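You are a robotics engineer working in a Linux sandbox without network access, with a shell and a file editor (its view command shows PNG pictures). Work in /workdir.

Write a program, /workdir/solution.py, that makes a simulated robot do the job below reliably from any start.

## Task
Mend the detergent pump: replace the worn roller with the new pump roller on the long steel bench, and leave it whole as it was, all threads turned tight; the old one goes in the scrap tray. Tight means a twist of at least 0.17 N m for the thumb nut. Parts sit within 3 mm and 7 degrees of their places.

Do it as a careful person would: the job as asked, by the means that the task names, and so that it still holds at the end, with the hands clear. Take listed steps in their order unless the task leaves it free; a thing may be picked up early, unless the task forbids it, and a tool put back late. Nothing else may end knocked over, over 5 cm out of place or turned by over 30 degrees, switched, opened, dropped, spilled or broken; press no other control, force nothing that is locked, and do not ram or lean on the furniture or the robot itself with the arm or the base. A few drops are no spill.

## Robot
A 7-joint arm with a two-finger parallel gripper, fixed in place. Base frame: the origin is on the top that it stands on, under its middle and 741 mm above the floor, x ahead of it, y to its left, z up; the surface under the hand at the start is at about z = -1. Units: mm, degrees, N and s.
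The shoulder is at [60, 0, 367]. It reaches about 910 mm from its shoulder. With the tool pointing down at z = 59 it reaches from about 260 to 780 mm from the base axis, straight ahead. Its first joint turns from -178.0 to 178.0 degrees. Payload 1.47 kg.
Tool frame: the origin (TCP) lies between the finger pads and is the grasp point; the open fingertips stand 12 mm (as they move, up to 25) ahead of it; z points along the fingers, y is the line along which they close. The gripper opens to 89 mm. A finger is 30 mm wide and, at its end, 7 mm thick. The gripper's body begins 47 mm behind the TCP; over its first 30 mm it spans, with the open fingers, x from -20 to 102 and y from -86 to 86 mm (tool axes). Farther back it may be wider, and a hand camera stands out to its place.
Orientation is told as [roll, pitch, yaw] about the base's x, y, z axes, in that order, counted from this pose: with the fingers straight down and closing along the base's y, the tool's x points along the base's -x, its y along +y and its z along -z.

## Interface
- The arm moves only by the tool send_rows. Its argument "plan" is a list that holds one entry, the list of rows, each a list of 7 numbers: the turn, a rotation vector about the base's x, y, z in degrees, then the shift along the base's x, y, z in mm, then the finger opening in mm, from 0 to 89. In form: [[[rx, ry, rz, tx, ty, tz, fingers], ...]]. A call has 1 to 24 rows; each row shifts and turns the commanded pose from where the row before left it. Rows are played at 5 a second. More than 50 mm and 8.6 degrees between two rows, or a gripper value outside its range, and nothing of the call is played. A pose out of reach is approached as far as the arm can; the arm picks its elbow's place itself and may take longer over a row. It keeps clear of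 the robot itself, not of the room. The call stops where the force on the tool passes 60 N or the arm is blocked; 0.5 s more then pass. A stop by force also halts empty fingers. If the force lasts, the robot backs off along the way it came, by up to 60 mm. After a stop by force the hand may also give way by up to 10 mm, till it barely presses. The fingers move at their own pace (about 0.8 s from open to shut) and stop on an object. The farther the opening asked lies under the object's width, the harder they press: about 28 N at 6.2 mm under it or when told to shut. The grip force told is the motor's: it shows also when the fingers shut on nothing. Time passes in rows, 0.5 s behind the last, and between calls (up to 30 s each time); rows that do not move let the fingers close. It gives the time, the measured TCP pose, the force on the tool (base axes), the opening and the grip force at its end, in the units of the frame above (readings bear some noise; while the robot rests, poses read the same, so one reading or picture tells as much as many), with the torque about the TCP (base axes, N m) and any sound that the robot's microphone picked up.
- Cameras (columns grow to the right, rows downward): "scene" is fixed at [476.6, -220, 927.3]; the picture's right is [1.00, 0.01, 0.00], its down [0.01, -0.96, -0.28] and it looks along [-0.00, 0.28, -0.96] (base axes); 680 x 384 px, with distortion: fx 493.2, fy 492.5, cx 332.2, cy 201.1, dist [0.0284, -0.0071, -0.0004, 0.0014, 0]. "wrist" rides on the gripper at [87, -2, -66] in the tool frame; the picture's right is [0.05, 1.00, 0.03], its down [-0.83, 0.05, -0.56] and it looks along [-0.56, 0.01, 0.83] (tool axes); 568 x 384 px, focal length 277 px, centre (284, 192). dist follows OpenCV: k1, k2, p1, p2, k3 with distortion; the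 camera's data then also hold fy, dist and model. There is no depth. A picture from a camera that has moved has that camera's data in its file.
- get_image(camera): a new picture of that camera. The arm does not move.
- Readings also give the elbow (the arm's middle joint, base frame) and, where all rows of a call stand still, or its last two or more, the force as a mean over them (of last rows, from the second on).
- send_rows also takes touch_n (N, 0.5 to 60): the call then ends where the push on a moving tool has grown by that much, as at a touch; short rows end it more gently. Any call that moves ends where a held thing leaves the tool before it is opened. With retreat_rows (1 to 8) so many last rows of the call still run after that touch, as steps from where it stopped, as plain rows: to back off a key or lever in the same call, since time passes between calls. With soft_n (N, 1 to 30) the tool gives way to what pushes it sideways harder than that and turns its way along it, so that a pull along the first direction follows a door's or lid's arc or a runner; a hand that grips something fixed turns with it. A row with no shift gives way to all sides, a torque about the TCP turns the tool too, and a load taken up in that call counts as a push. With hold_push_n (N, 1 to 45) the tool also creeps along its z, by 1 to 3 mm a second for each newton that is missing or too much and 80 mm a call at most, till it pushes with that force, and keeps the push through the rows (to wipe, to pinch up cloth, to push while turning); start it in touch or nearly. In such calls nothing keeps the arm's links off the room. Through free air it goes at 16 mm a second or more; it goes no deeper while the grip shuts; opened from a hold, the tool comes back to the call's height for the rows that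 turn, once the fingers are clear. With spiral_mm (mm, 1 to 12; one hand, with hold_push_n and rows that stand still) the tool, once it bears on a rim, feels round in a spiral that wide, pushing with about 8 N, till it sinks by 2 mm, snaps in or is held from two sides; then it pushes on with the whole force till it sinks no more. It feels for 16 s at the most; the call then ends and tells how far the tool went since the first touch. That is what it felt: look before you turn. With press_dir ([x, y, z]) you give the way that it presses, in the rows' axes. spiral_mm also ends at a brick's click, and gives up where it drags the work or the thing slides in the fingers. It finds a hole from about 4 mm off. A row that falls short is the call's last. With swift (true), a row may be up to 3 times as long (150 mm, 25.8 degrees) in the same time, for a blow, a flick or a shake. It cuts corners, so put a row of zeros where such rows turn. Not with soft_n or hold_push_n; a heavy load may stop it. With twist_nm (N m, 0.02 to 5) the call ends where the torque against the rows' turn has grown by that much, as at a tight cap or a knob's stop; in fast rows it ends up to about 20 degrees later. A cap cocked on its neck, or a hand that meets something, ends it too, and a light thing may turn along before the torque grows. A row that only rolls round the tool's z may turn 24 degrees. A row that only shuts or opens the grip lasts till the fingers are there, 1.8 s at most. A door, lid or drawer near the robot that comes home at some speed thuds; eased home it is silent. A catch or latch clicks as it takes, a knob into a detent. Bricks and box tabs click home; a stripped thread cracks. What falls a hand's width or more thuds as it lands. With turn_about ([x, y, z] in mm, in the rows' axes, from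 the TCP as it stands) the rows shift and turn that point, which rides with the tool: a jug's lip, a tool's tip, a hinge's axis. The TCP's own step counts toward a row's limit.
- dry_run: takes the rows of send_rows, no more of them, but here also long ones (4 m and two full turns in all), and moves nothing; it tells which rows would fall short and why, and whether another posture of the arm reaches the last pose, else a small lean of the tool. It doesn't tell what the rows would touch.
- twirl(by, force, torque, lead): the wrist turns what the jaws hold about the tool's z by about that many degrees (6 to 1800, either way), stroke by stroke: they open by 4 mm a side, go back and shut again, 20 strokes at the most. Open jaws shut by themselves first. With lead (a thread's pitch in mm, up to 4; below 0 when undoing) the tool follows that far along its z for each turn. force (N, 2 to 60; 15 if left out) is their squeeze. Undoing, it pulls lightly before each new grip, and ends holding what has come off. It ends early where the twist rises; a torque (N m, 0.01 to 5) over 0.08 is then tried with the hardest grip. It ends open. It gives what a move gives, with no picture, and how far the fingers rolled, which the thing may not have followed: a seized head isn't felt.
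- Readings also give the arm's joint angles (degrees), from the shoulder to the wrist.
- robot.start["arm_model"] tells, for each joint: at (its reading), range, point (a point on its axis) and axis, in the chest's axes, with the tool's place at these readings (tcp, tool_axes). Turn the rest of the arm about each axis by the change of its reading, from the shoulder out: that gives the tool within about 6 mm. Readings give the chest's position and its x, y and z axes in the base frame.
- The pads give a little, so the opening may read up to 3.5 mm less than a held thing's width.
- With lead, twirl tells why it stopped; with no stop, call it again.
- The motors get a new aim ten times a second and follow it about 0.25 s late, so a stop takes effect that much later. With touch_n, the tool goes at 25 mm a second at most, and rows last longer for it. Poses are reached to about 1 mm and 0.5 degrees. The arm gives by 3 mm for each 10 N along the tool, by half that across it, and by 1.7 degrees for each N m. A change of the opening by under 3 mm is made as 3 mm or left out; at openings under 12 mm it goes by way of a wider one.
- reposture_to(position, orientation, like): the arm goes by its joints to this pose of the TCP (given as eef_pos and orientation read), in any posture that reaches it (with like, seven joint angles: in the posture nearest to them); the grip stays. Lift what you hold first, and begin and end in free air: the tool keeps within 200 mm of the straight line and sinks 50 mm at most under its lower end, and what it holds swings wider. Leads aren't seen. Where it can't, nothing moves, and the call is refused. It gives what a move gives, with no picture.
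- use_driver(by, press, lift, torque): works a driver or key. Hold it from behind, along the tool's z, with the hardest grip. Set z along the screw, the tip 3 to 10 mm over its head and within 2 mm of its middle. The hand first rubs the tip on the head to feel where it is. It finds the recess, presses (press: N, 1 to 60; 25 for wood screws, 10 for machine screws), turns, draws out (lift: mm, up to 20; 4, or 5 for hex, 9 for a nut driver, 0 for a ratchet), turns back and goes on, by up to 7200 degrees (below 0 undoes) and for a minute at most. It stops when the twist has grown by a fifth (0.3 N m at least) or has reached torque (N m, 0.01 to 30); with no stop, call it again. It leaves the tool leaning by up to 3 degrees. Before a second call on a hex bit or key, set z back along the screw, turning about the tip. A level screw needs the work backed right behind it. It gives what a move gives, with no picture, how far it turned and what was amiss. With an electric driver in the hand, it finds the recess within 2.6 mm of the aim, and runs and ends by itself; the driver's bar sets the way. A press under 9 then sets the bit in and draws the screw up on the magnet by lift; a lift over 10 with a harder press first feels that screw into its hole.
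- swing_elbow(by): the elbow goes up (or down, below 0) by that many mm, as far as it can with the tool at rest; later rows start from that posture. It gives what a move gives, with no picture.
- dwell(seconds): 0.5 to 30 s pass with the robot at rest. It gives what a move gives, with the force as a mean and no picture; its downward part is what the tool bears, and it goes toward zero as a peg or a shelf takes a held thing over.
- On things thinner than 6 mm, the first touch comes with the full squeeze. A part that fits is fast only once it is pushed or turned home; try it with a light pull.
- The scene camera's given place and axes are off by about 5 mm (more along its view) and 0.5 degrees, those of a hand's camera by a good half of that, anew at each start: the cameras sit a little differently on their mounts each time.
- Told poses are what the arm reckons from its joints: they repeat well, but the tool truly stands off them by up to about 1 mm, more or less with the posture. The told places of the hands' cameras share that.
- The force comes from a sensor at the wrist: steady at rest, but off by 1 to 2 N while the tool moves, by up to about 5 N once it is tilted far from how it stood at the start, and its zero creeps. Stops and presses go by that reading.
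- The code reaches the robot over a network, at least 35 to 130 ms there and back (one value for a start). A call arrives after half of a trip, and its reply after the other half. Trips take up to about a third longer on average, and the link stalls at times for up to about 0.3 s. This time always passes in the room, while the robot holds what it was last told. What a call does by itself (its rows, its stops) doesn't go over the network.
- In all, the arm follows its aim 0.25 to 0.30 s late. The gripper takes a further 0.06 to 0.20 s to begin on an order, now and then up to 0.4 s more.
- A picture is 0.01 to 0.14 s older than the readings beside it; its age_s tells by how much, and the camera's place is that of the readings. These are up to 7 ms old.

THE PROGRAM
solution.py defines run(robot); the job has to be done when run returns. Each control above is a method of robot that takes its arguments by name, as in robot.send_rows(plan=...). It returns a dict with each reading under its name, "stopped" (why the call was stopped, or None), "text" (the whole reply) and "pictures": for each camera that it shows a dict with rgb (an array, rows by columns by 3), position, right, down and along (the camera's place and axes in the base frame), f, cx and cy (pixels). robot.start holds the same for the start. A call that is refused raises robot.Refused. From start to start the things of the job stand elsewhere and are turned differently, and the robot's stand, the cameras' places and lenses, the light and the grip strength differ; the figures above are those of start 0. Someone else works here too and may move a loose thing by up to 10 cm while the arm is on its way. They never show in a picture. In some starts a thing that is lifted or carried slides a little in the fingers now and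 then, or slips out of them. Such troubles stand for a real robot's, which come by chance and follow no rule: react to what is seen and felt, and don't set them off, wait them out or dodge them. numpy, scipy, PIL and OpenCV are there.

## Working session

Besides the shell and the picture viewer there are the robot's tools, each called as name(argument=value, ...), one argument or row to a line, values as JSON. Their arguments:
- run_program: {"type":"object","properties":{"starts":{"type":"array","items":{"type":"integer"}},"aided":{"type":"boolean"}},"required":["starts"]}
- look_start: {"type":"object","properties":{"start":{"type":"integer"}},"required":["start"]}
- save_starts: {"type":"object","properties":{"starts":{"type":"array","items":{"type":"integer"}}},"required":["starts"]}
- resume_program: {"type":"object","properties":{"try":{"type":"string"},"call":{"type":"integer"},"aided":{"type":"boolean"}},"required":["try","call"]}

Start 0 reads:
time: 0.0
eef_pos: [399.6, -230.9, 355.2]
orientation: [0.0, 0.0, 0.0]
wrist_force: [0.1, 0.0, 0.0]
ft_torque: [0.0, 0.02, 0.0]
opening: 88.9
grip_force: 0.1
joint angles: [-47.0, -12.5, 11.8, 125.2, 2.8, 67.1, 143.5]
elbow: [59.2, 17.1, 664.0]
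chest position: [-0.0, 0.0, 367.0]
chest axes: [[1.0, -0.0001, 0.0], [0.0001, 1.0, 0.0], [0.0, 0.0, 1.0]]
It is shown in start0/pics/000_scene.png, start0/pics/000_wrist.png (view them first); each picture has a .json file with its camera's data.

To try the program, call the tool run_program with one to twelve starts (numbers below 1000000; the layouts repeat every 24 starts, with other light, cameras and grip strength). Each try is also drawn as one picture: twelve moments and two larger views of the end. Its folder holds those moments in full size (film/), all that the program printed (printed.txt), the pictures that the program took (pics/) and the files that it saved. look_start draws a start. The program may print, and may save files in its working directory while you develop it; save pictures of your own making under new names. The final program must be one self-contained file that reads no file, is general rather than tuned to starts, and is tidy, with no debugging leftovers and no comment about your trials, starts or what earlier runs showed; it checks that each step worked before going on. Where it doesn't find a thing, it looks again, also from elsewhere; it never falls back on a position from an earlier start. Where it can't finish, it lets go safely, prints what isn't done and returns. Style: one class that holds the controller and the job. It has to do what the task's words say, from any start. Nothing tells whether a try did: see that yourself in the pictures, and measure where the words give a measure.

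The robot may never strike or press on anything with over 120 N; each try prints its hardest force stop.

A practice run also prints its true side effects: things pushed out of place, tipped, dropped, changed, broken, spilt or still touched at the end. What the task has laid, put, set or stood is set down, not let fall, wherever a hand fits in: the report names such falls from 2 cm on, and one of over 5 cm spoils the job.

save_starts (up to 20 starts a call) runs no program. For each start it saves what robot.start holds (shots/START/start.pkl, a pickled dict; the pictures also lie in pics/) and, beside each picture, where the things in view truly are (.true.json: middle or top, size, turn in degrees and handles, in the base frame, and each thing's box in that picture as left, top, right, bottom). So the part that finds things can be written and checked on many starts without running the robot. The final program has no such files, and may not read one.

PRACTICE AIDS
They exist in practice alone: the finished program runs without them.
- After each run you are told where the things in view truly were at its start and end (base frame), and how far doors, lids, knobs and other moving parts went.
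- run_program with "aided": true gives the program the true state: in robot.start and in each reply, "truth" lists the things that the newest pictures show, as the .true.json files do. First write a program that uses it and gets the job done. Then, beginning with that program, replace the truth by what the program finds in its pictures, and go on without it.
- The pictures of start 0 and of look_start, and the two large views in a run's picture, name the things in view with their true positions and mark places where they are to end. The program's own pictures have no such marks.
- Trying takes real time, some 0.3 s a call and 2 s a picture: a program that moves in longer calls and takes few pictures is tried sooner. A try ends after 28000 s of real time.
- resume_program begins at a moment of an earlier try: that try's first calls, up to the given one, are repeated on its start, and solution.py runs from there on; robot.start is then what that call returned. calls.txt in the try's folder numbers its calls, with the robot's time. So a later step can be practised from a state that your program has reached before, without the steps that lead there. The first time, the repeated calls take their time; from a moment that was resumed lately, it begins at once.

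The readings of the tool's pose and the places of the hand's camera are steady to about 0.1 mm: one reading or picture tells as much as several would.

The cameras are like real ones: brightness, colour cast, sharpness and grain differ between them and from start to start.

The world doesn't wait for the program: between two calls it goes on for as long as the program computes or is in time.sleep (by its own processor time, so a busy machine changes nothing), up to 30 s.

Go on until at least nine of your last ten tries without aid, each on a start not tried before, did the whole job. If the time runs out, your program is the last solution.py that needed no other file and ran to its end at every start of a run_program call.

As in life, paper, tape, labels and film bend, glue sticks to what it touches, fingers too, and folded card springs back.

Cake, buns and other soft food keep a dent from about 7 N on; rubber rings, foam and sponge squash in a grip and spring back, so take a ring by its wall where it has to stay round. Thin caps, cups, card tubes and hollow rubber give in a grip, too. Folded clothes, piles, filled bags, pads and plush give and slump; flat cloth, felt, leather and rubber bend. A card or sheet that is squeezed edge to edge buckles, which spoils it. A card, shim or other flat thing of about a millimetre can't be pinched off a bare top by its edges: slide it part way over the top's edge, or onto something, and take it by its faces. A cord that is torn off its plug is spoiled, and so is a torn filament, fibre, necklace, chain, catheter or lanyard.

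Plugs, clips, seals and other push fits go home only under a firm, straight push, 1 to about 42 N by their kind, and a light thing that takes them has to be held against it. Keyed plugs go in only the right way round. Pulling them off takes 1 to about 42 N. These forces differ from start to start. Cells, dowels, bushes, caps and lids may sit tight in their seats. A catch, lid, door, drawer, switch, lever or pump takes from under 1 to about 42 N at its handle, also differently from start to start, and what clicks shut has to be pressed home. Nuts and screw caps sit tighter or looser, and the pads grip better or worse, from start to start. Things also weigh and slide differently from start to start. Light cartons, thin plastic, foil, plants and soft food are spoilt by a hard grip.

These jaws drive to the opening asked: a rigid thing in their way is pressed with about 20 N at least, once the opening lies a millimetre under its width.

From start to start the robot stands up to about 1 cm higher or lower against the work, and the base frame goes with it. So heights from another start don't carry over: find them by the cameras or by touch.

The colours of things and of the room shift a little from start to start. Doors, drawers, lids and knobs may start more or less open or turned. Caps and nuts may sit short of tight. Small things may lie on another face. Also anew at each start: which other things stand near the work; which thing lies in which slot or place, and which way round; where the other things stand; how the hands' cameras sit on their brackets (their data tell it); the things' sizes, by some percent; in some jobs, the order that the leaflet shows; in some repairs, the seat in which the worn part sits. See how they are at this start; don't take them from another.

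```bash
cd /workdir && ls -laR . | head -50 && cat start0/pics/*.json; nproc; python3 -c "import cv2, scipy, numpy; print(cv2.__version__, scipy.__version__, numpy.__version__)"
```

```text
.:
total 16
drwxr-xr-x  4 agent agent 4096 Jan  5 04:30 .
drwxr-xr-x 22 root  root  4096 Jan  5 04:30 ..
drwxr-xr-x  2 agent agent 4096 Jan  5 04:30 pics
drwxr-xr-x  3 agent agent 4096 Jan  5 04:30 start0

./pics:
total 8
drwxr-xr-x 2 agent agent 4096 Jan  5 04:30 .
drwxr-xr-x 4 agent agent 4096 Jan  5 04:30 ..

./start0:
total 12
drwxr-xr-x 3 agent agent 4096 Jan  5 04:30 .
drwxr-xr-x 4 agent agent 4096 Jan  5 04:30 ..
drwxr-xr-x 2 agent agent 4096 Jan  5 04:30 pics

./start0/pics:
total 732
drwxr-xr-x 2 agent agent   4096 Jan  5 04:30 .
drwxr-xr-x 3 agent agent   4096 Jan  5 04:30 ..
-rw-r--r-- 1 agent agent    271 Jan  1  1970 000_scene.json
-rw-r--r-- 1 agent agent 395382 Jan  1  1970 000_scene.png
-rw-r--r-- 1 agent agent    197 Jan  1  1970 000_wrist.json
-rw-r--r-- 1 agent agent 335428 Jan  1  1970 000_wrist.png
{"position": [476.6, -220.0, 927.3], "right": [1.0, 0.0053, 0.0], "down": [0.0051, -0.9613, -0.2754], "along": [-0.0015, 0.2754, -0.9613], "f": 493.2, "cx": 332.2, "cy": 201.1, "fy": 492.5, "dist": [0.0284, -0.0071, -0.0004, 0.0014, 0], "model": "radial", "age_s": 0.029}{"position": [312.3, -232.1, 421.3], "right": [-0.0482, 0.9985, -0.0258], "down": [0.8283, 0.0544, 0.5577], "along": [0.5583, 0.0055, -0.8296], "f": 277.1, "cx": 284.0, "cy": 192.0, "age_s": 0.041}2
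4.12.0 1.16.1 2.3.5
```

View /workdir/start0/pics/000_scene.png

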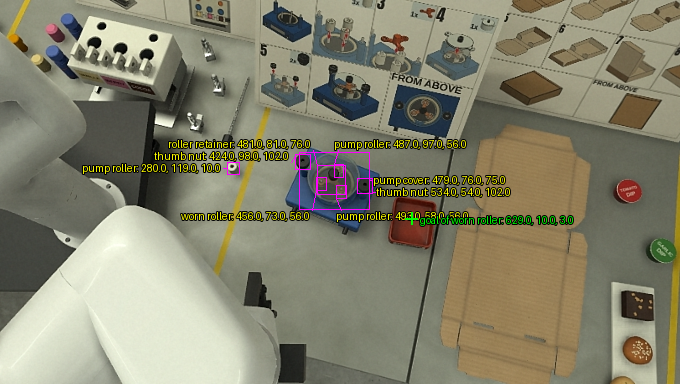

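View /workdir/start0/pics/000_wrist.png

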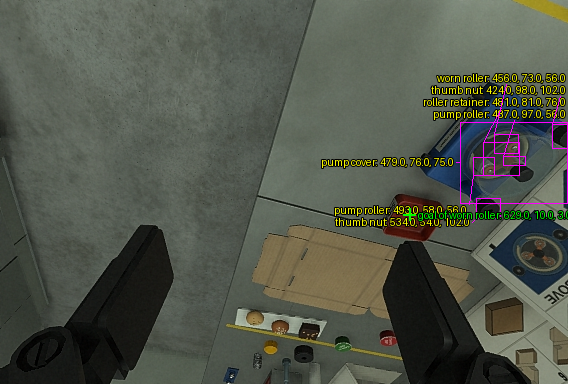

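save_starts(
  starts=[0,1,2,3,4,5,6,7,8,9,10,11,12,13,14,15,16,17,18,19],
)

```text
shots/0: start.pkl, pics/000_scene.true.json, pics/000_wrist.true.json
shots/1: start.pkl, pics/000_scene.true.json, pics/000_wrist.true.json
shots/2: start.pkl, pics/000_scene.true.json, pics/000_wrist.true.json
shots/3: start.pkl, pics/000_scene.true.json, pics/000_wrist.true.json
shots/4: start.pkl, pics/000_scene.true.json, pics/000_wrist.true.json
shots/5: start.pkl, pics/000_scene.true.json, pics/000_wrist.true.json
shots/6: start.pkl, pics/000_scene.true.json, pics/000_wrist.true.json
shots/7: start.pkl, pics/000_scene.true.json, pics/000_wrist.true.json
shots/8: start.pkl, pics/000_scene.true.json, pics/000_wrist.true.json
shots/9: start.pkl, pics/000_scene.true.json, pics/000_wrist.true.json
shots/10: start.pkl, pics/000_scene.true.json, pics/000_wrist.true.json
shots/11: start.pkl, pics/000_scene.true.json, pics/000_wrist.true.json
shots/12: start.pkl, pics/000_scene.true.json, pics/000_wrist.true.json
shots/13: start.pkl, pics/000_scene.true.json, pics/000_wrist.true.json
shots/14: start.pkl, pics/000_scene.true.json, pics/000_wrist.true.json
shots/15: start.pkl, pics/000_scene.true.json, pics/000_wrist.true.json
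shots/16: start.pkl, pics/000_scene.true.json, pics/000_wrist.true.json
shots/17: start.pkl, pics/000_scene.true.json, pics/000_wrist.true.json
shots/18: start.pkl, pics/000_scene.true.json, pics/000_wrist.true.json
shots/19: start.pkl, pics/000_scene.true.json, pics/000_wrist.true.json
```

```bash
cd /workdir && ls shots shots/0 shots/0/pics; cat shots/0/pics/*.true.json
```

```text
shots:
0
1
10
11
12
13
14
15
16
17
18
19
2
3
4
5
6
7
8
9

shots/0:
pics
start.pkl

shots/0/pics:
000_scene.json
000_scene.png
000_scene.true.json
000_wrist.json
000_wrist.png
000_wrist.true.json
{"time_s": 0.0, "things": [{"name": "pump roller", "centre": [280.0, 119.0, 10.0], "size": [19.0, 19.0, 23.0], "yaw": 138.0, "tilt": 0, "foot_top_z": [-1.0, 22.0], "box": [227, 162, 239, 174]}, {"name": "pump roller", "centre": [493.0, 58.0, 56.0], "size": [19.0, 19.0, 23.0], "yaw": -22.0, "tilt": 0, "foot_top_z": [44.0, 67.0], "box": [336, 185, 346, 198]}, {"name": "pump roller", "centre": [487.0, 97.0, 56.0], "size": [19.0, 19.0, 23.0], "yaw": -22.0, "tilt": 0, "foot_top_z": [44.0, 67.0], "box": [334, 164, 343, 177]}, {"name": "roller retainer", "centre": [481.0, 81.0, 76.0], "size": [54.0, 48.0, 16.0], "yaw": -22.0, "tilt": 0, "foot_top_z": [67.0, 84.0], "box": [317, 165, 345, 194]}, {"name": "pump cover", "centre": [479.0, 76.0, 75.0], "size": [139.0, 95.0, 68.0], "yaw": -22.0, "tilt": 0, "foot_top_z": [41.0, 108.0], "box": [299, 152, 369, 209]}, {"name": "thumb nut", "centre": [424.0, 98.0, 102.0], "size": [25.0, 25.0, 19.0], "yaw": 1.0, "tilt": 0, "foot_top_z": [92.0, 111.0], "box": [295, 154, 310, 169]}, {"name": "thumb nut", "centre": [534.0, 54.0, 102.0], "size": [25.0, 25.0, 19.0], "yaw": 7.0, "tilt": 0, "foot_top_z": [92.0, 111.0], "box": [357, 178, 372, 193]}, {"name": "worn roller", "centre":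 [456.0, 73.0, 56.0], "size": [19.0, 19.0, 23.0], "yaw": -22.0, "tilt": 0, "foot_top_z": [44.0, 67.0], "box": [316, 177, 326, 190]}, {"name": "scrap tray", "top": [629.0, 10.0, 3.0], "size": [74.0, 84.0], "yaw": -10.0}]}{"time_s": 0.0, "things": [{"name": "pump roller", "centre": [280.0, 119.0, 10.0], "size": [19.0, 19.0, 23.0], "yaw": 138.0, "tilt": 0, "foot_top_z": [-1.0, 22.0]}, {"name": "pump roller", "centre": [493.0, 58.0, 56.0], "size": [19.0, 19.0, 23.0], "yaw": -22.0, "tilt": 0, "foot_top_z": [44.0, 67.0], "box": [473, 157, 494, 175]}, {"name": "pump roller", "centre": [487.0, 97.0, 56.0], "size": [19.0, 19.0, 23.0], "yaw": -22.0, "tilt": 0, "foot_top_z": [44.0, 67.0], "box": [503, 156, 525, 165]}, {"name": "roller retainer", "centre": [481.0, 81.0, 76.0], "size": [54.0, 48.0, 16.0], "yaw": -22.0, "tilt": 0, "foot_top_z": [67.0, 84.0], "box": [483, 142, 519, 175]}, {"name": "pump cover", "centre": [479.0, 76.0, 75.0], "size": [139.0, 95.0, 68.0], "yaw": -22.0, "tilt": 0, "foot_top_z": [41.0, 108.0], "box": [460, 122, 567, 203]}, {"name": "thumb nut", "centre": [424.0, 98.0, 102.0], "size": [25.0, 25.0, 19.0], "yaw": 1.0, "tilt": 0, "foot_top_z": [92.0, 111.0], "box": [552, 124, 568, 148]}, {"name": "thumb nut", "centre": [534.0, 54.0, 102.0], "size": [25.0, 25.0, 19.0], "yaw": 7.0, "tilt": 0, "foot_top_z": [92.0, 111.0], "box": [476, 198, 500, 218]}, {"name": "worn roller", "centre": [456.0, 73.0, 56.0], "size": [19.0, 19.0, 23.0], "yaw": -22.0, "tilt": 0, "foot_top_z": [44.0, 67.0], "box": [494, 134, 518, 153]}, {"name": "scrap tray", "top": [629.0, 10.0, 3.0], "size": [74.0, 84.0], "yaw": -10.0}]}
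```

save_starts(
  starts=[20,21,22,23,24,25,26,27,28,29,30,31,32,33,34,35,36,37,38,39],
)

```text
shots/20: start.pkl, pics/000_scene.true.json, pics/000_wrist.true.json
shots/21: start.pkl, pics/000_scene.true.json, pics/000_wrist.true.json
shots/22: start.pkl, pics/000_scene.true.json, pics/000_wrist.true.json
shots/23: start.pkl, pics/000_scene.true.json, pics/000_wrist.true.json
shots/24: start.pkl, pics/000_scene.true.json, pics/000_wrist.true.json
shots/25: start.pkl, pics/000_scene.true.json, pics/000_wrist.true.json
shots/26: start.pkl, pics/000_scene.true.json, pics/000_wrist.true.json
shots/27: start.pkl, pics/000_scene.true.json, pics/000_wrist.true.json
shots/28: start.pkl, pics/000_scene.true.json, pics/000_wrist.true.json
shots/29: start.pkl, pics/000_scene.true.json, pics/000_wrist.true.json
shots/30: start.pkl, pics/000_scene.true.json, pics/000_wrist.true.json
shots/31: start.pkl, pics/000_scene.true.json, pics/000_wrist.true.json
shots/32: start.pkl, pics/000_scene.true.json, pics/000_wrist.true.json
shots/33: start.pkl, pics/000_scene.true.json, pics/000_wrist.true.json
shots/34: start.pkl, pics/000_scene.true.json, pics/000_wrist.true.json
shots/35: start.pkl, pics/000_scene.true.json, pics/000_wrist.true.json
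shots/36: start.pkl, pics/000_scene.true.json, pics/000_wrist.true.json
shots/37: start.pkl, pics/000_scene.true.json, pics/000_wrist.true.json
shots/38: start.pkl, pics/000_scene.true.json, pics/000_wrist.true.json
shots/39: start.pkl, pics/000_scene.true.json, pics/000_wrist.true.json
```

```bash
cd /workdir && mkdir -p dev && python3 -c "
import pickle,json
s=pickle.load(open('shots/0/start.pkl','rb'))
for k,v in s.items():
    if k=='pictures':
        for c,p in v.items(): print(c,{a:(b if a!='rgb' else b.shape) for a,b in p.items()})
    else: print(k,repr(v))
for i in range(20):
    t=json.load(open(f'shots/{i}/pics/000_scene.true.json'))['things']
    s=pickle.load(open(f'shots/{i}/start.pkl','rb'))
    print(i,s['eef_pos'],s['orientation'],s['pictures']['scene']['position'],s['pictures']['scene']['along'])
    for x in t: print('    ',x['name'],x.get('centre',x.get('top')),x['size'],x['yaw'],x.get('tilt'),x.get('foot_top_z'))
"
python3 -c "
from PIL import Image
import pickle
s=pickle.load(open('/workdir/shots/0/start.pkl','rb'))
im=Image.fromarray(s['pictures']['scene']['rgb'])
im.crop((210,0,510,260)).resize((1500,1300),Image.LANCZOS).save('/workdir/dev/a.png')
"
```

```text
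stopped None
text 'time: 0.0\neef_pos: [399.6, -230.9, 355.2]\norientation: [0.0, 0.0, 0.0]\nwrist_force: [0.1, 0.0, 0.0]\nft_torque: [0.0, 0.02, 0.0]\nopening: 88.9\ngrip_force: 0.1\njoint angles: [-47.0, -12.5, 11.8, 125.2, 2.8, 67.1, 143.5]\nelbow: [59.2, 17.1, 664.0]\nchest position: [-0.0, 0.0, 367.0]\nchest axes: [[1.0, -0.0001, 0.0], [0.0001, 1.0, 0.0], [0.0, 0.0, 1.0]]'
time 0.0
eef_pos [399.6, -230.9, 355.2]
orientation [0.0, 0.0, 0.0]
wrist_force [0.1, 0.0, 0.0]
ft_torque [0.0, 0.02, 0.0]
opening 88.9
grip_force 0.1
joint angles [-47.0, -12.5, 11.8, 125.2, 2.8, 67.1, 143.5]
elbow [59.2, 17.1, 664.0]
chest position [-0.0, 0.0, 367.0]
chest axes [[1.0, -0.0001, 0.0], [0.0001, 1.0, 0.0], [0.0, 0.0, 1.0]]
scene {'position': array([ 476.6, -220. ,  927.3]), 'right': array([1.    , 0.0053, 0.    ]), 'down': array([ 0.0051, -0.9613, -0.2754]), 'along': array([-0.0015,  0.2754, -0.9613]), 'f': 493.2, 'cx': 332.2, 'cy': 201.1, 'fy': 492.5, 'dist': array([ 0.0284, -0.0071, -0.0004,  0.0014,  0.    ]), 'model': 'radial', 'age_s': 0.029, 'rgb': (384, 680, 3)}
wrist {'position': array([ 312.3, -232.1,  421.3]), 'right': array([-0.0482,  0.9985, -0.0258]), 'down': array([0.8283, 0.0544, 0.5577]), 'along': array([ 0.5583,  0.0055, -0.8296]), 'f': 277.1, 'cx': 284.0, 'cy': 192.0, 'age_s': 0.041, 'rgb': (384, 568, 3)}
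arm_model {'at': [-47.01, -12.49, 11.81, 125.19, 2.77, 67.11, 143.47], 'range': [[-175.0, 175.0], [-116.0, 118.0], [-175.0, 175.0], [-3.0, 181.0], [-175.0, 175.0], [-95.0, 178.0], [-175.0, 175.0]], 'point': [[60.0, 0.0, 0.0], [60.0, 0.0, 0.0], [16.8, 46.4, 286.1], [58.8, 17.0, 297.2], [338.7, -185.8, 235.1], [338.7, -185.8, 235.1], [399.7, -231.0, 138.1]], 'axis': [[0.0, 0.0, 1.0], [0.7315, 0.6819, 0.0], [-0.1475, 0.1583, 0.9763], [0.5797, 0.8136, -0.0443], [0.7399, -0.5484, -0.3895], [0.5956, 0.8033, 0.0003], [-0.0003, 0.0006, -1.0]], 'slides': [False, False, False, False, False, False, False], 'tcp': [399.7, -230.9, -11.7], 'tool_axes': [[-1.0, 0.0004, 0.0003], [0.0004, 1.0, 0.0006], [-0.0003, 0.0006, -1.0]]}
0 [399.6, -230.9, 355.2] [0.0, 0.0, 0.0] [ 476.6 -220.   927.3] [-0.0015  0.2754 -0.9613]
     pump roller [280.0, 119.0, 10.0] [19.0, 19.0, 23.0] 138.0 0 [-1.0, 22.0]
     pump roller [493.0, 58.0, 56.0] [19.0, 19.0, 23.0] -22.0 0 [44.0, 67.0]
     pump roller [487.0, 97.0, 56.0] [19.0, 19.0, 23.0] -22.0 0 [44.0, 67.0]
     roller retainer [481.0, 81.0, 76.0] [54.0, 48.0, 16.0] -22.0 0 [67.0, 84.0]
     pump cover [479.0, 76.0, 75.0] [139.0, 95.0, 68.0] -22.0 0 [41.0, 108.0]
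     thumb nut [424.0, 98.0, 102.0] [25.0, 25.0, 19.0] 1.0 0 [92.0, 111.0]
     thumb nut [534.0, 54.0, 102.0] [25.0, 25.0, 19.0] 7.0 0 [92.0, 111.0]
     worn roller [456.0, 73.0, 56.0] [19.0, 19.0, 23.0] -22.0 0 [44.0, 67.0]
     scrap tray [629.0, 10.0, 3.0] [74.0, 84.0] -10.0 None None
1 [187.1, 421.8, 325.1] [0.0, 0.0, 0.0] [503.4  72.5 962.1] [-0.0763  0.26   -0.9626]
     pump roller [451.0, 343.0, 52.0] [19.0, 19.0, 22.0] 28.0 0 [41.0, 63.0]
     pump roller [485.0, 362.0, 52.0] [19.0, 19.0, 22.0] 28.0 0 [41.0, 63.0]
     pump roller [640.0, 342.0, 7.0] [19.0, 19.0, 22.0] 160.0 0 [-4.0, 19.0]
     roller retainer [460.0, 368.0, 71.0] [52.0, 47.0, 16.0] 28.0 0 [63.0, 79.0]
     pump cover [463.0, 362.0, 70.0] [136.0, 92.0, 66.0] 28.0 0 [37.0, 103.0]
     thumb nut [412.0, 335.0, 97.0] [24.0, 24.0, 19.0] -47.0 0 [87.0, 106.0]
     thumb nut [514.0, 390.0, 96.0] [24.0, 24.0, 19.0] 28.0 0 [87.0, 105.0]
     worn roller [452.0, 382.0, 52.0] [19.0, 19.0, 22.0] 28.0 0 [41.0, 63.0]
     scrap tray [607.0, 445.0, 0.0] [74.0, 84.0] 23.0 None None
     draw lever [159.0, 397.0, 28.0] [20.0, 38.0, 64.0] 13.0 0 [-4.0, 60.0]
     draw lever [142.0, 460.0, 28.0] [20.0, 38.0, 64.0] 10.0 0 [-4.0, 60.0]
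     ice cream tap [15.0, 355.0, 69.0] [207.0, 168.0, 145.0] 13.0 0 [-4.0, 142.0]
     pivot pin [204.0, 429.0, 2.0] [165.0, 18.0, 18.0] -75.0 3 [-10.0, 15.0]
     draw lever [175.0, 333.0, 28.0] [20.0, 38.0, 64.0] -2.0 0 [-4.0, 60.0]
     dish soap bottle [287.0, 208.0, 126.0] [92.0, 56.0, 260.0] -95.0 0 [-4.0, 257.0]
     leaflet [426.0, 571.0, 129.0] [420.0, 193.0, 265.0] 13.0 0 [-4.0, 261.0]
2 [-62.9, -511.5, 319.5] [0.0, 0.0, 0.0] [ -65.7 -352.1  900.8] [ 0.3352 -0.1409 -0.9315]
     pump roller [247.0, -476.0, 58.0] [20.0, 20.0, 24.0] -73.0 0 [46.0, 69.0]
     pump roller [259.0, -515.0, 58.0] [20.0, 20.0, 24.0] -73.0 0 [46.0, 69.0]
     pump roller [194.0, -405.0, 10.0] [20.0, 20.0, 24.0] 38.0 0 [-2.0, 22.0]
     roller retainer [270.0, -490.0, 78.0] [55.0, 50.0, 17.0] -73.0 0 [69.0, 86.0]
     pump cover [264.0, -492.0, 77.0] [144.0, 98.0, 70.0] -73.0 0 [42.0, 112.0]
     thumb nut [246.0, -433.0, 105.0] [26.0, 26.0, 20.0] 148.0 0 [95.0, 114.0]
     thumb nut [282.0, -551.0, 104.0] [26.0, 26.0, 20.0] -73.0 0 [94.0, 114.0]
     worn roller [287.0, -485.0, 58.0] [20.0, 20.0, 24.0] -73.0 0 [46.0, 69.0]
     scrap tray [239.0, -670.0, 2.0] [74.0, 84.0] -90.0 None None
     tumbler [36.0, -590.0, 44.0] [80.0, 78.0, 92.0] 105.0 0 [-2.0, 90.0]Traceback (most recent call last):
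  File "<string>", line 12, in <module>
    for x in t: print('    ',x['name'],x.get('centre',x.get('top')),x['size'],x['yaw'],x.get('tilt'),x.get('foot_top_z'))
                                                                    ~^^^^^^^^
KeyError: 'size'
```

View /workdir/dev/a.png

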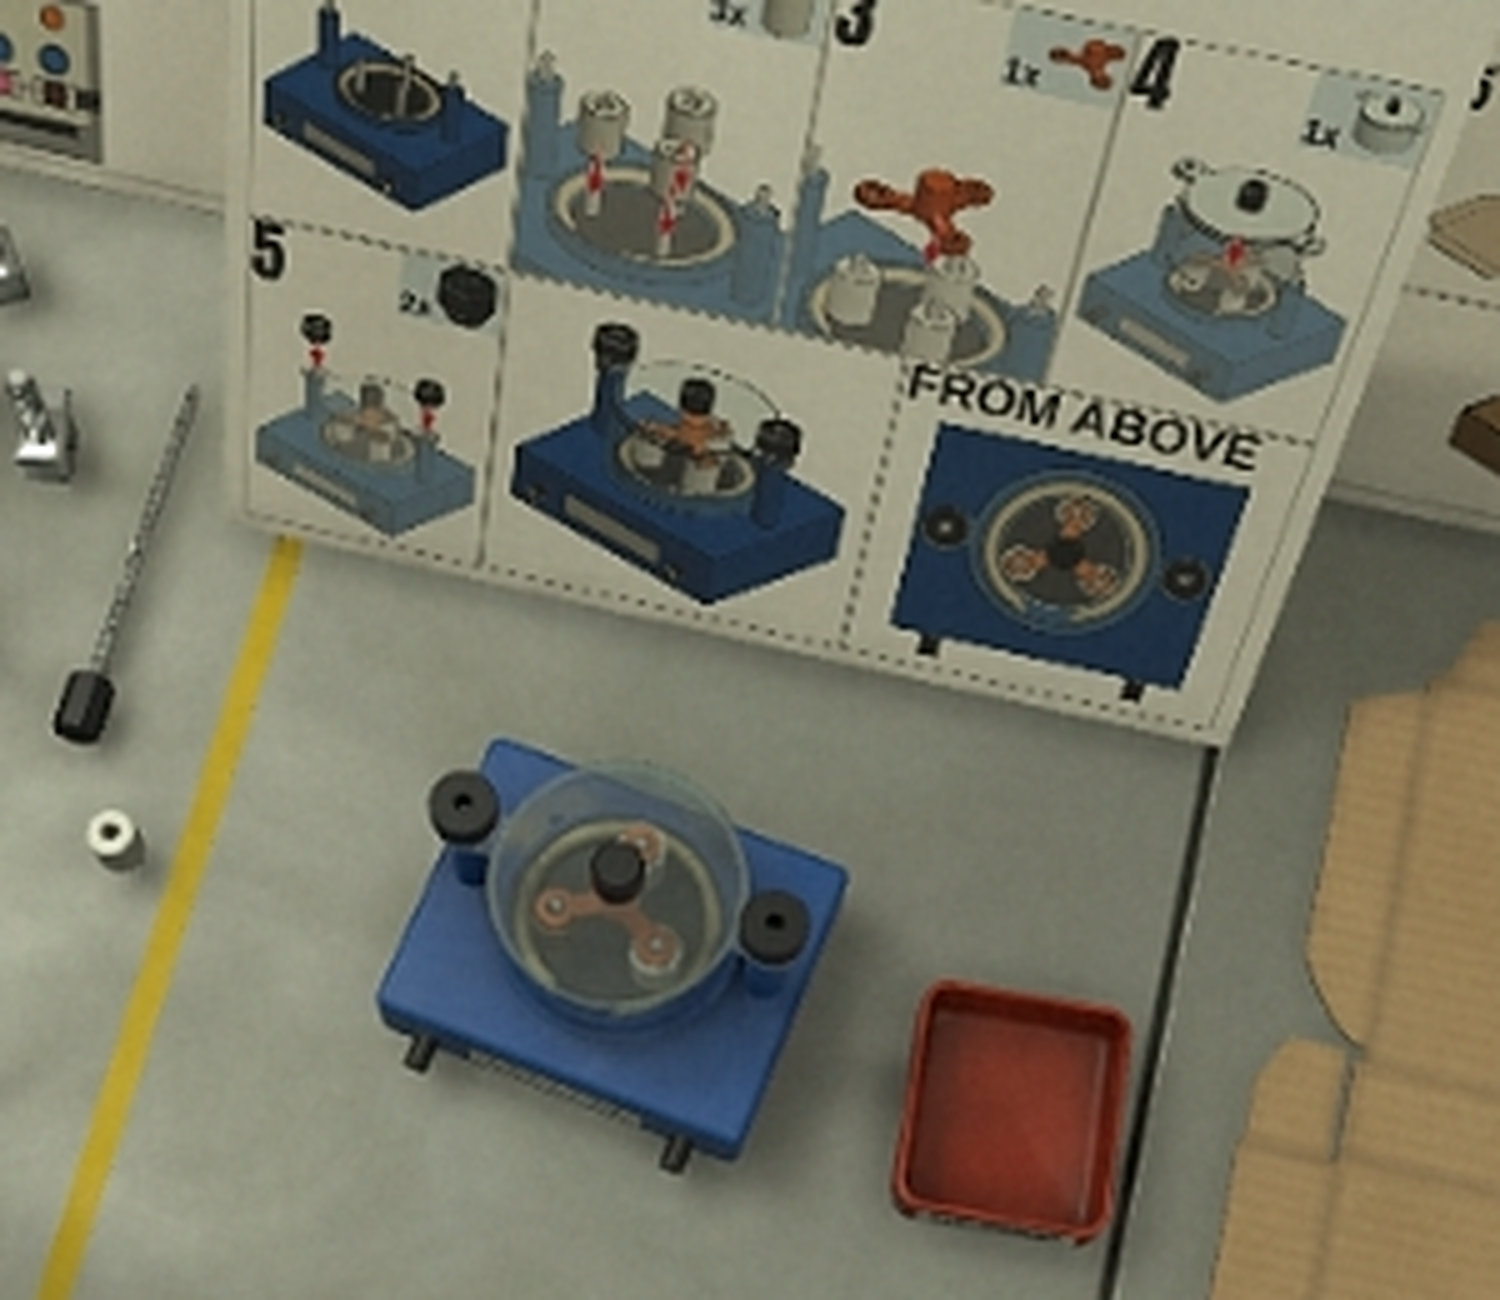

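```bash
cd /workdir && cat > dev/lay.py <<'E'
import pickle,json,numpy as np
from PIL import Image, ImageDraw
for i in range(40):
    t=json.load(open(f'shots/{i}/pics/000_scene.true.json'))['things']
    s=pickle.load(open(f'shots/{i}/start.pkl','rb'))
    g=lambda n:[x for x in t if x['name']==n]
    c=g('pump cover')
    if not c: print(i,'no cover',[x['name'] for x in t]); continue
    c=c[0]; C=np.array(c['centre']); a=np.radians(c['yaw']); R=np.array([[np.cos(a),np.sin(a)],[-np.sin(a),np.cos(a)]])
    loc=lambda p:np.round(R@(np.array(p[:2])-C[:2])).astype(int).tolist()
    new=[x for x in g('pump roller') if x['centre'][2]<C[2]-45]
    print(i,'eef',np.round(s['eef_pos']).astype(int).tolist(),s['orientation'][2],'cov',C.astype(int).tolist(),'r',int(np.hypot(*C[:2])),'az',int(np.degrees(np.arctan2(C[1],C[0]))),c['size'][0],'yaw',c['yaw'],'worn',[loc(x['centre']) for x in g('worn roller')],'new',[(loc(x['centre']),x['tilt'],x['foot_top_z'][0]) for x in new],'tray',[loc(x['top']) for x in g('scrap tray')])
for k in range(4):
    W=Image.new('RGB',(680*2,384*3))
    for j in range(6):
        s=pickle.load(open(f'shots/{k*6+j}/start.pkl','rb'))
        im=Image.fromarray(s['pictures']['scene']['rgb']); ImageDraw.Draw(im).text((3,3),str(k*6+j),fill=(255,0,255))
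        W.paste(im,(j%2*680,j//2*384))
    W.save(f'dev/m{k}.png')
E
python3 dev/lay.py
```

```text
0 eef [400, -231, 355] 0.0 cov [479, 76, 75] r 484 az 9 139.0 yaw -22.0 worn [[-20, -11]] new [([-201, -35], 0, -1.0)] tray [[164, -5]]
1 eef [187, 422, 325] 0.0 cov [463, 362, 70] r 587 az 38 136.0 yaw 28.0 worn [[0, 23]] new [([147, -101], 0, -4.0)] tray [[166, 6]]
2 eef [-63, -512, 320] 0.0 cov [264, -492, 77] r 558 az -61 144.0 yaw -73.0 worn [[0, 24]] new [([-104, -42], 0, -2.0)] tray [[163, -76]]
3 eef [160, 374, 312] 0.1 cov [160, 595, 77] r 616 az 74 145.0 yaw 46.0 worn [[21, -12]] new [([-65, -174], 0, -2.0)] tray [[158, 33]]Traceback (most recent call last):
  File "/workdir/dev/lay.py", line 12, in <module>
    print(i,'eef',np.round(s['eef_pos']).astype(int).tolist(),s['orientation'][2],'cov',C.astype(int).tolist(),'r',int(np.hypot(*C[:2])),'az',int(np.degrees(np.arctan2(C[1],C[0]))),c['size'][0],'yaw',c['yaw'],'worn',[loc(x['centre']) for x in g('worn roller')],'new',[(loc(x['centre']),x['tilt'],x['foot_top_z'][0]) for x in new],'tray',[loc(x['top']) for x in g('scrap tray')])
                                                                                                                                                                                                                                                                                                                                                      ~^^^^^^^
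KeyError: 'top'
```

View /workdir/dev/m0.png

```text
The path /workdir/dev/m0.png does not exist. Please provide a valid path.
```

```bash
cd /workdir && sed -i "s/\[loc(x\['top'\]) for x in g('scrap tray')\]/[(loc(x.get('top',x.get('centre'))),x['size']) for x in g('scrap tray')]/" dev/lay.py && python3 dev/lay.py
```

```text
0 eef [400, -231, 355] 0.0 cov [479, 76, 75] r 484 az 9 139.0 yaw -22.0 worn [[-20, -11]] new [([-201, -35], 0, -1.0)] tray [([164, -5], [74.0, 84.0])]
1 eef [187, 422, 325] 0.0 cov [463, 362, 70] r 587 az 38 136.0 yaw 28.0 worn [[0, 23]] new [([147, -101], 0, -4.0)] tray [([166, 6], [74.0, 84.0])]
2 eef [-63, -512, 320] 0.0 cov [264, -492, 77] r 558 az -61 144.0 yaw -73.0 worn [[0, 24]] new [([-104, -42], 0, -2.0)] tray [([163, -76], [74.0, 84.0])]
3 eef [160, 374, 312] 0.1 cov [160, 595, 77] r 616 az 74 145.0 yaw 46.0 worn [[21, -12]] new [([-65, -174], 0, -2.0)] tray [([158, 33], [74.0, 84.0])]
4 eef [32, 446, 257] -0.1 cov [102, 468, 67] r 478 az 77 136.0 yaw 73.0 worn [[19, -11]] new [([-189, -8], 0, -7.0)] tray [([142, -4], [74.0, 84.0]), ([142, -4], [80.0, 90.0, 28.0])]
5 eef [-113, -349, 334] 0.1 cov [316, -568, 70] r 649 az -60 145.0 yaw -73.0 worn [[0, 24]] new [([-176, -30], 0, -9.0)] tray [([130, -97], [74.0, 84.0])]
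6 eef [24, -517, 349] 0.0 cov [305, -387, 71] r 492 az -51 143.0 yaw -83.0 worn [[21, -13]] new [([-132, 96], 0, -6.0)] tray [([160, 75], [74.0, 84.0])]
7 eef [249, -371, 341] 0.0 cov [535, -350, 68] r 639 az -33 142.0 yaw -65.0 worn [[20, -12]] new [([-145, -205], 0, -9.0)] tray [([158, 24], [74.0, 84.0])]
8 eef [220, -396, 345] 0.0 cov [481, -316, 72] r 575 az -33 144.0 yaw -61.0 worn [[-21, -11]] new [([-117, -159], 0, -7.0)] tray [([147, 91], [74.0, 84.0])]
9 eef [364, 305, 302] 0.0 cov [113, 642, 78] r 651 az 80 146.0 yaw 56.0 worn [[21, -13]] new [([32, 84], 0, -1.0)] tray [([170, -31], [74.0, 84.0])]
10 eef [475, 245, 281] 0.1 cov [216, 481, 69] r 527 az 65 145.0 yaw 50.0 worn [[20, -12]] new [([-151, 7], 0, -10.0)] tray [([140, 57], [74.0, 84.0])]
11 eef [-50, 460, 257] 0.0 cov [264, 397, 69] r 476 az 56 138.0 yaw 48.0 worn [[19, -11]] new [([-2, -119], 0, -6.0)] tray [([164, -34], [74.0, 84.0])]
12 eef [262, 423, 342] 0.0 cov [508, 315, 69] r 597 az 31 144.0 yaw 14.0 worn [[21, -12]] new [([-58, -114], 0, -9.0)] tray [([152, -2], [74.0, 84.0])]
13 eef [474, 246, 264] 0.0 cov [223, 492, 66] r 540 az 65 135.0 yaw 52.0 worn [[20, -11]] new [([-201, -67], 0, -7.0)] tray [([153, 19], [74.0, 84.0])]
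14 eef [451, 285, 339] -0.1 cov [277, 403, 67] r 489 az 55 137.0 yaw 19.0 worn [[-1, 22]] new [] tray [([155, 47], [74.0, 84.0]), ([155, 47], [80.0, 90.0, 28.0])]
15 eef [-34, 487, 343] 0.0 cov [272, 490, 68] r 560 az 60 135.0 yaw 29.0 worn [[19, -11]] new [([-85, -105], 0, -5.0)] tray [([151, 79], [74.0, 84.0])]
16 eef [251, 454, 294] -0.1 cov [395, 307, 75] r 500 az 37 145.0 yaw 4.0 worn [[-21, -13]] new [([-108, 59], 0, -4.0)] tray [([161, -67], [74.0, 84.0])]
17 eef [461, 270, 293] -0.1 cov [247, 496, 75] r 554 az 63 144.0 yaw 56.0 worn [[0, 24]] new [([65, -137], 0, -3.0)] tray [([159, 11], [74.0, 84.0])]
18 eef [263, -421, 309] 0.1 cov [498, -389, 71] r 631 az -37 145.0 yaw -65.0 worn [[0, 24]] new [([-132, -91], 0, -8.0)] tray [([173, 24], [74.0, 84.0])]
19 eef [118, 514, 328] -0.1 cov [274, 554, 71] r 618 az 63 143.0 yaw 52.0 worn [[-21, -12]] new [([-52, -127], 0, -7.0)] tray [([161, 5], [74.0, 84.0])]
20 eef [347, 317, 265] -0.1 cov [258, 237, 69] r 350 az 42 136.0 yaw 15.0 worn [[20, -11]] new [([180, 76], 0, -5.0)] tray [([149, -92], [74.0, 84.0]), ([149, -92], [80.0, 90.0, 28.0])]
21 eef [273, 443, 306] 0.0 cov [163, 474, 74] r 501 az 71 140.0 yaw 46.0 worn [[-20, -11]] new [([-150, -107], 0, -2.0)] tray [([148, -42], [74.0, 84.0]), ([148, -42], [80.0, 90.0, 28.0])]
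22 eef [114, -385, 277] -0.1 cov [250, -528, 76] r 584 az -64 140.0 yaw -82.0 worn [[21, -12]] new [([150, 78], 0, -1.0)] tray [([139, -9], [74.0, 84.0]), ([139, -9], [80.0, 90.0, 28.0])]
23 eef [428, 300, 305] 0.0 cov [552, 97, 70] r 560 az 9 142.0 yaw -4.0 worn [[0, 23]] new [([45, -209], 0, -8.0)] tray [([160, -46], [74.0, 84.0])]
24 eef [437, -9, 319] 0.1 cov [479, 76, 75] r 484 az 9 139.0 yaw -22.0 worn [[-20, -11]] new [([-201, -35], 0, -1.0)] tray [([164, -5], [74.0, 84.0]), ([164, -5], [80.0, 90.0, 28.0])]
25 eef [333, 229, 259] 0.0 cov [463, 362, 70] r 587 az 38 136.0 yaw 28.0 worn [[0, 23]] new [([147, -101], 0, -4.0)] tray [([166, 6], [74.0, 84.0]), ([166, 6], [80.0, 90.0, 28.0])]
26 eef [18, -445, 351] 0.2 cov [264, -492, 77] r 558 az -61 144.0 yaw -73.0 worn [[0, 24]] new [([-104, -42], 0, -2.0)] tray [([163, -76], [74.0, 84.0])]
27 eef [-99, 431, 356] 0.0 cov [160, 595, 77] r 616 az 74 145.0 yaw 46.0 worn [[21, -12]] new [([-65, -174], 0, -2.0)] tray [([158, 33], [74.0, 84.0])]
28 eef [-186, 306, 350] 0.0 cov [102, 468, 67] r 478 az 77 136.0 yaw 73.0 worn [[19, -11]] new [([-189, -8], 0, -7.0)] tray [([142, -4], [74.0, 84.0])]
29 eef [441, -176, 334] -0.1 cov [316, -568, 70] r 649 az -60 145.0 yaw -73.0 worn [[0, 24]] new [([-176, -30], 0, -9.0)] tray [([130, -97], [74.0, 84.0])]
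30 eef [255, -427, 298] 0.0 cov [305, -387, 71] r 492 az -51 143.0 yaw -83.0 worn [[21, -13]] new [([-132, 96], 0, -6.0)] tray [([160, 75], [74.0, 84.0]), ([160, 75], [80.0, 90.0, 28.0])]
31 eef [118, -478, 268] -0.3 cov [535, -350, 68] r 639 az -33 142.0 yaw -65.0 worn [[20, -12]] new [([-145, -205], 0, -9.0)] tray [([158, 24], [74.0, 84.0])]
32 eef [118, -441, 272] 0.0 cov [481, -315, 72] r 574 az -33 144.0 yaw -61.0 worn [[-20, -12]] new [([-116, -160], 0, -7.0)] tray [([148, 91], [74.0, 84.0])]
33 eef [-204, 485, 316] 0.0 cov [113, 642, 78] r 651 az 80 146.0 yaw 56.0 worn [[21, -13]] new [([32, 84], 0, -1.0)] tray [([170, -31], [74.0, 84.0])]
34 eef [200, 397, 273] 0.0 cov [216, 481, 69] r 527 az 65 145.0 yaw 50.0 worn [[20, -12]] new [([-151, 7], 0, -10.0)] tray [([140, 57], [74.0, 84.0]), ([140, 57], [80.0, 90.0, 28.0])]
35 eef [271, 451, 322] 0.0 cov [264, 397, 69] r 476 az 56 138.0 yaw 48.0 worn [[19, -11]] new [([-2, -119], 0, -6.0)] tray [([164, -34], [74.0, 84.0]), ([164, -34], [80.0, 90.0, 28.0])]
36 eef [406, 131, 334] 0.1 cov [508, 315, 69] r 597 az 31 144.0 yaw 14.0 worn [[21, -12]] new [([-58, -114], 0, -9.0)] tray [([152, -2], [74.0, 84.0])]
37 eef [26, 473, 283] 0.1 cov [223, 492, 66] r 540 az 65 135.0 yaw 52.0 worn [[20, -11]] new [([-201, -67], 0, -7.0)] tray [([153, 19], [74.0, 84.0])]
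38 eef [412, 119, 328] 0.1 cov [277, 403, 67] r 489 az 55 137.0 yaw 19.0 worn [[-1, 22]] new [([-133, -58], 0, -8.0)] tray [([155, 47], [74.0, 84.0])]
39 eef [261, 243, 327] -0.2 cov [272, 490, 68] r 560 az 60 135.0 yaw 29.0 worn [[19, -11]] new [([-85, -105], 0, -5.0)] tray [([151, 79], [74.0, 84.0])]
```

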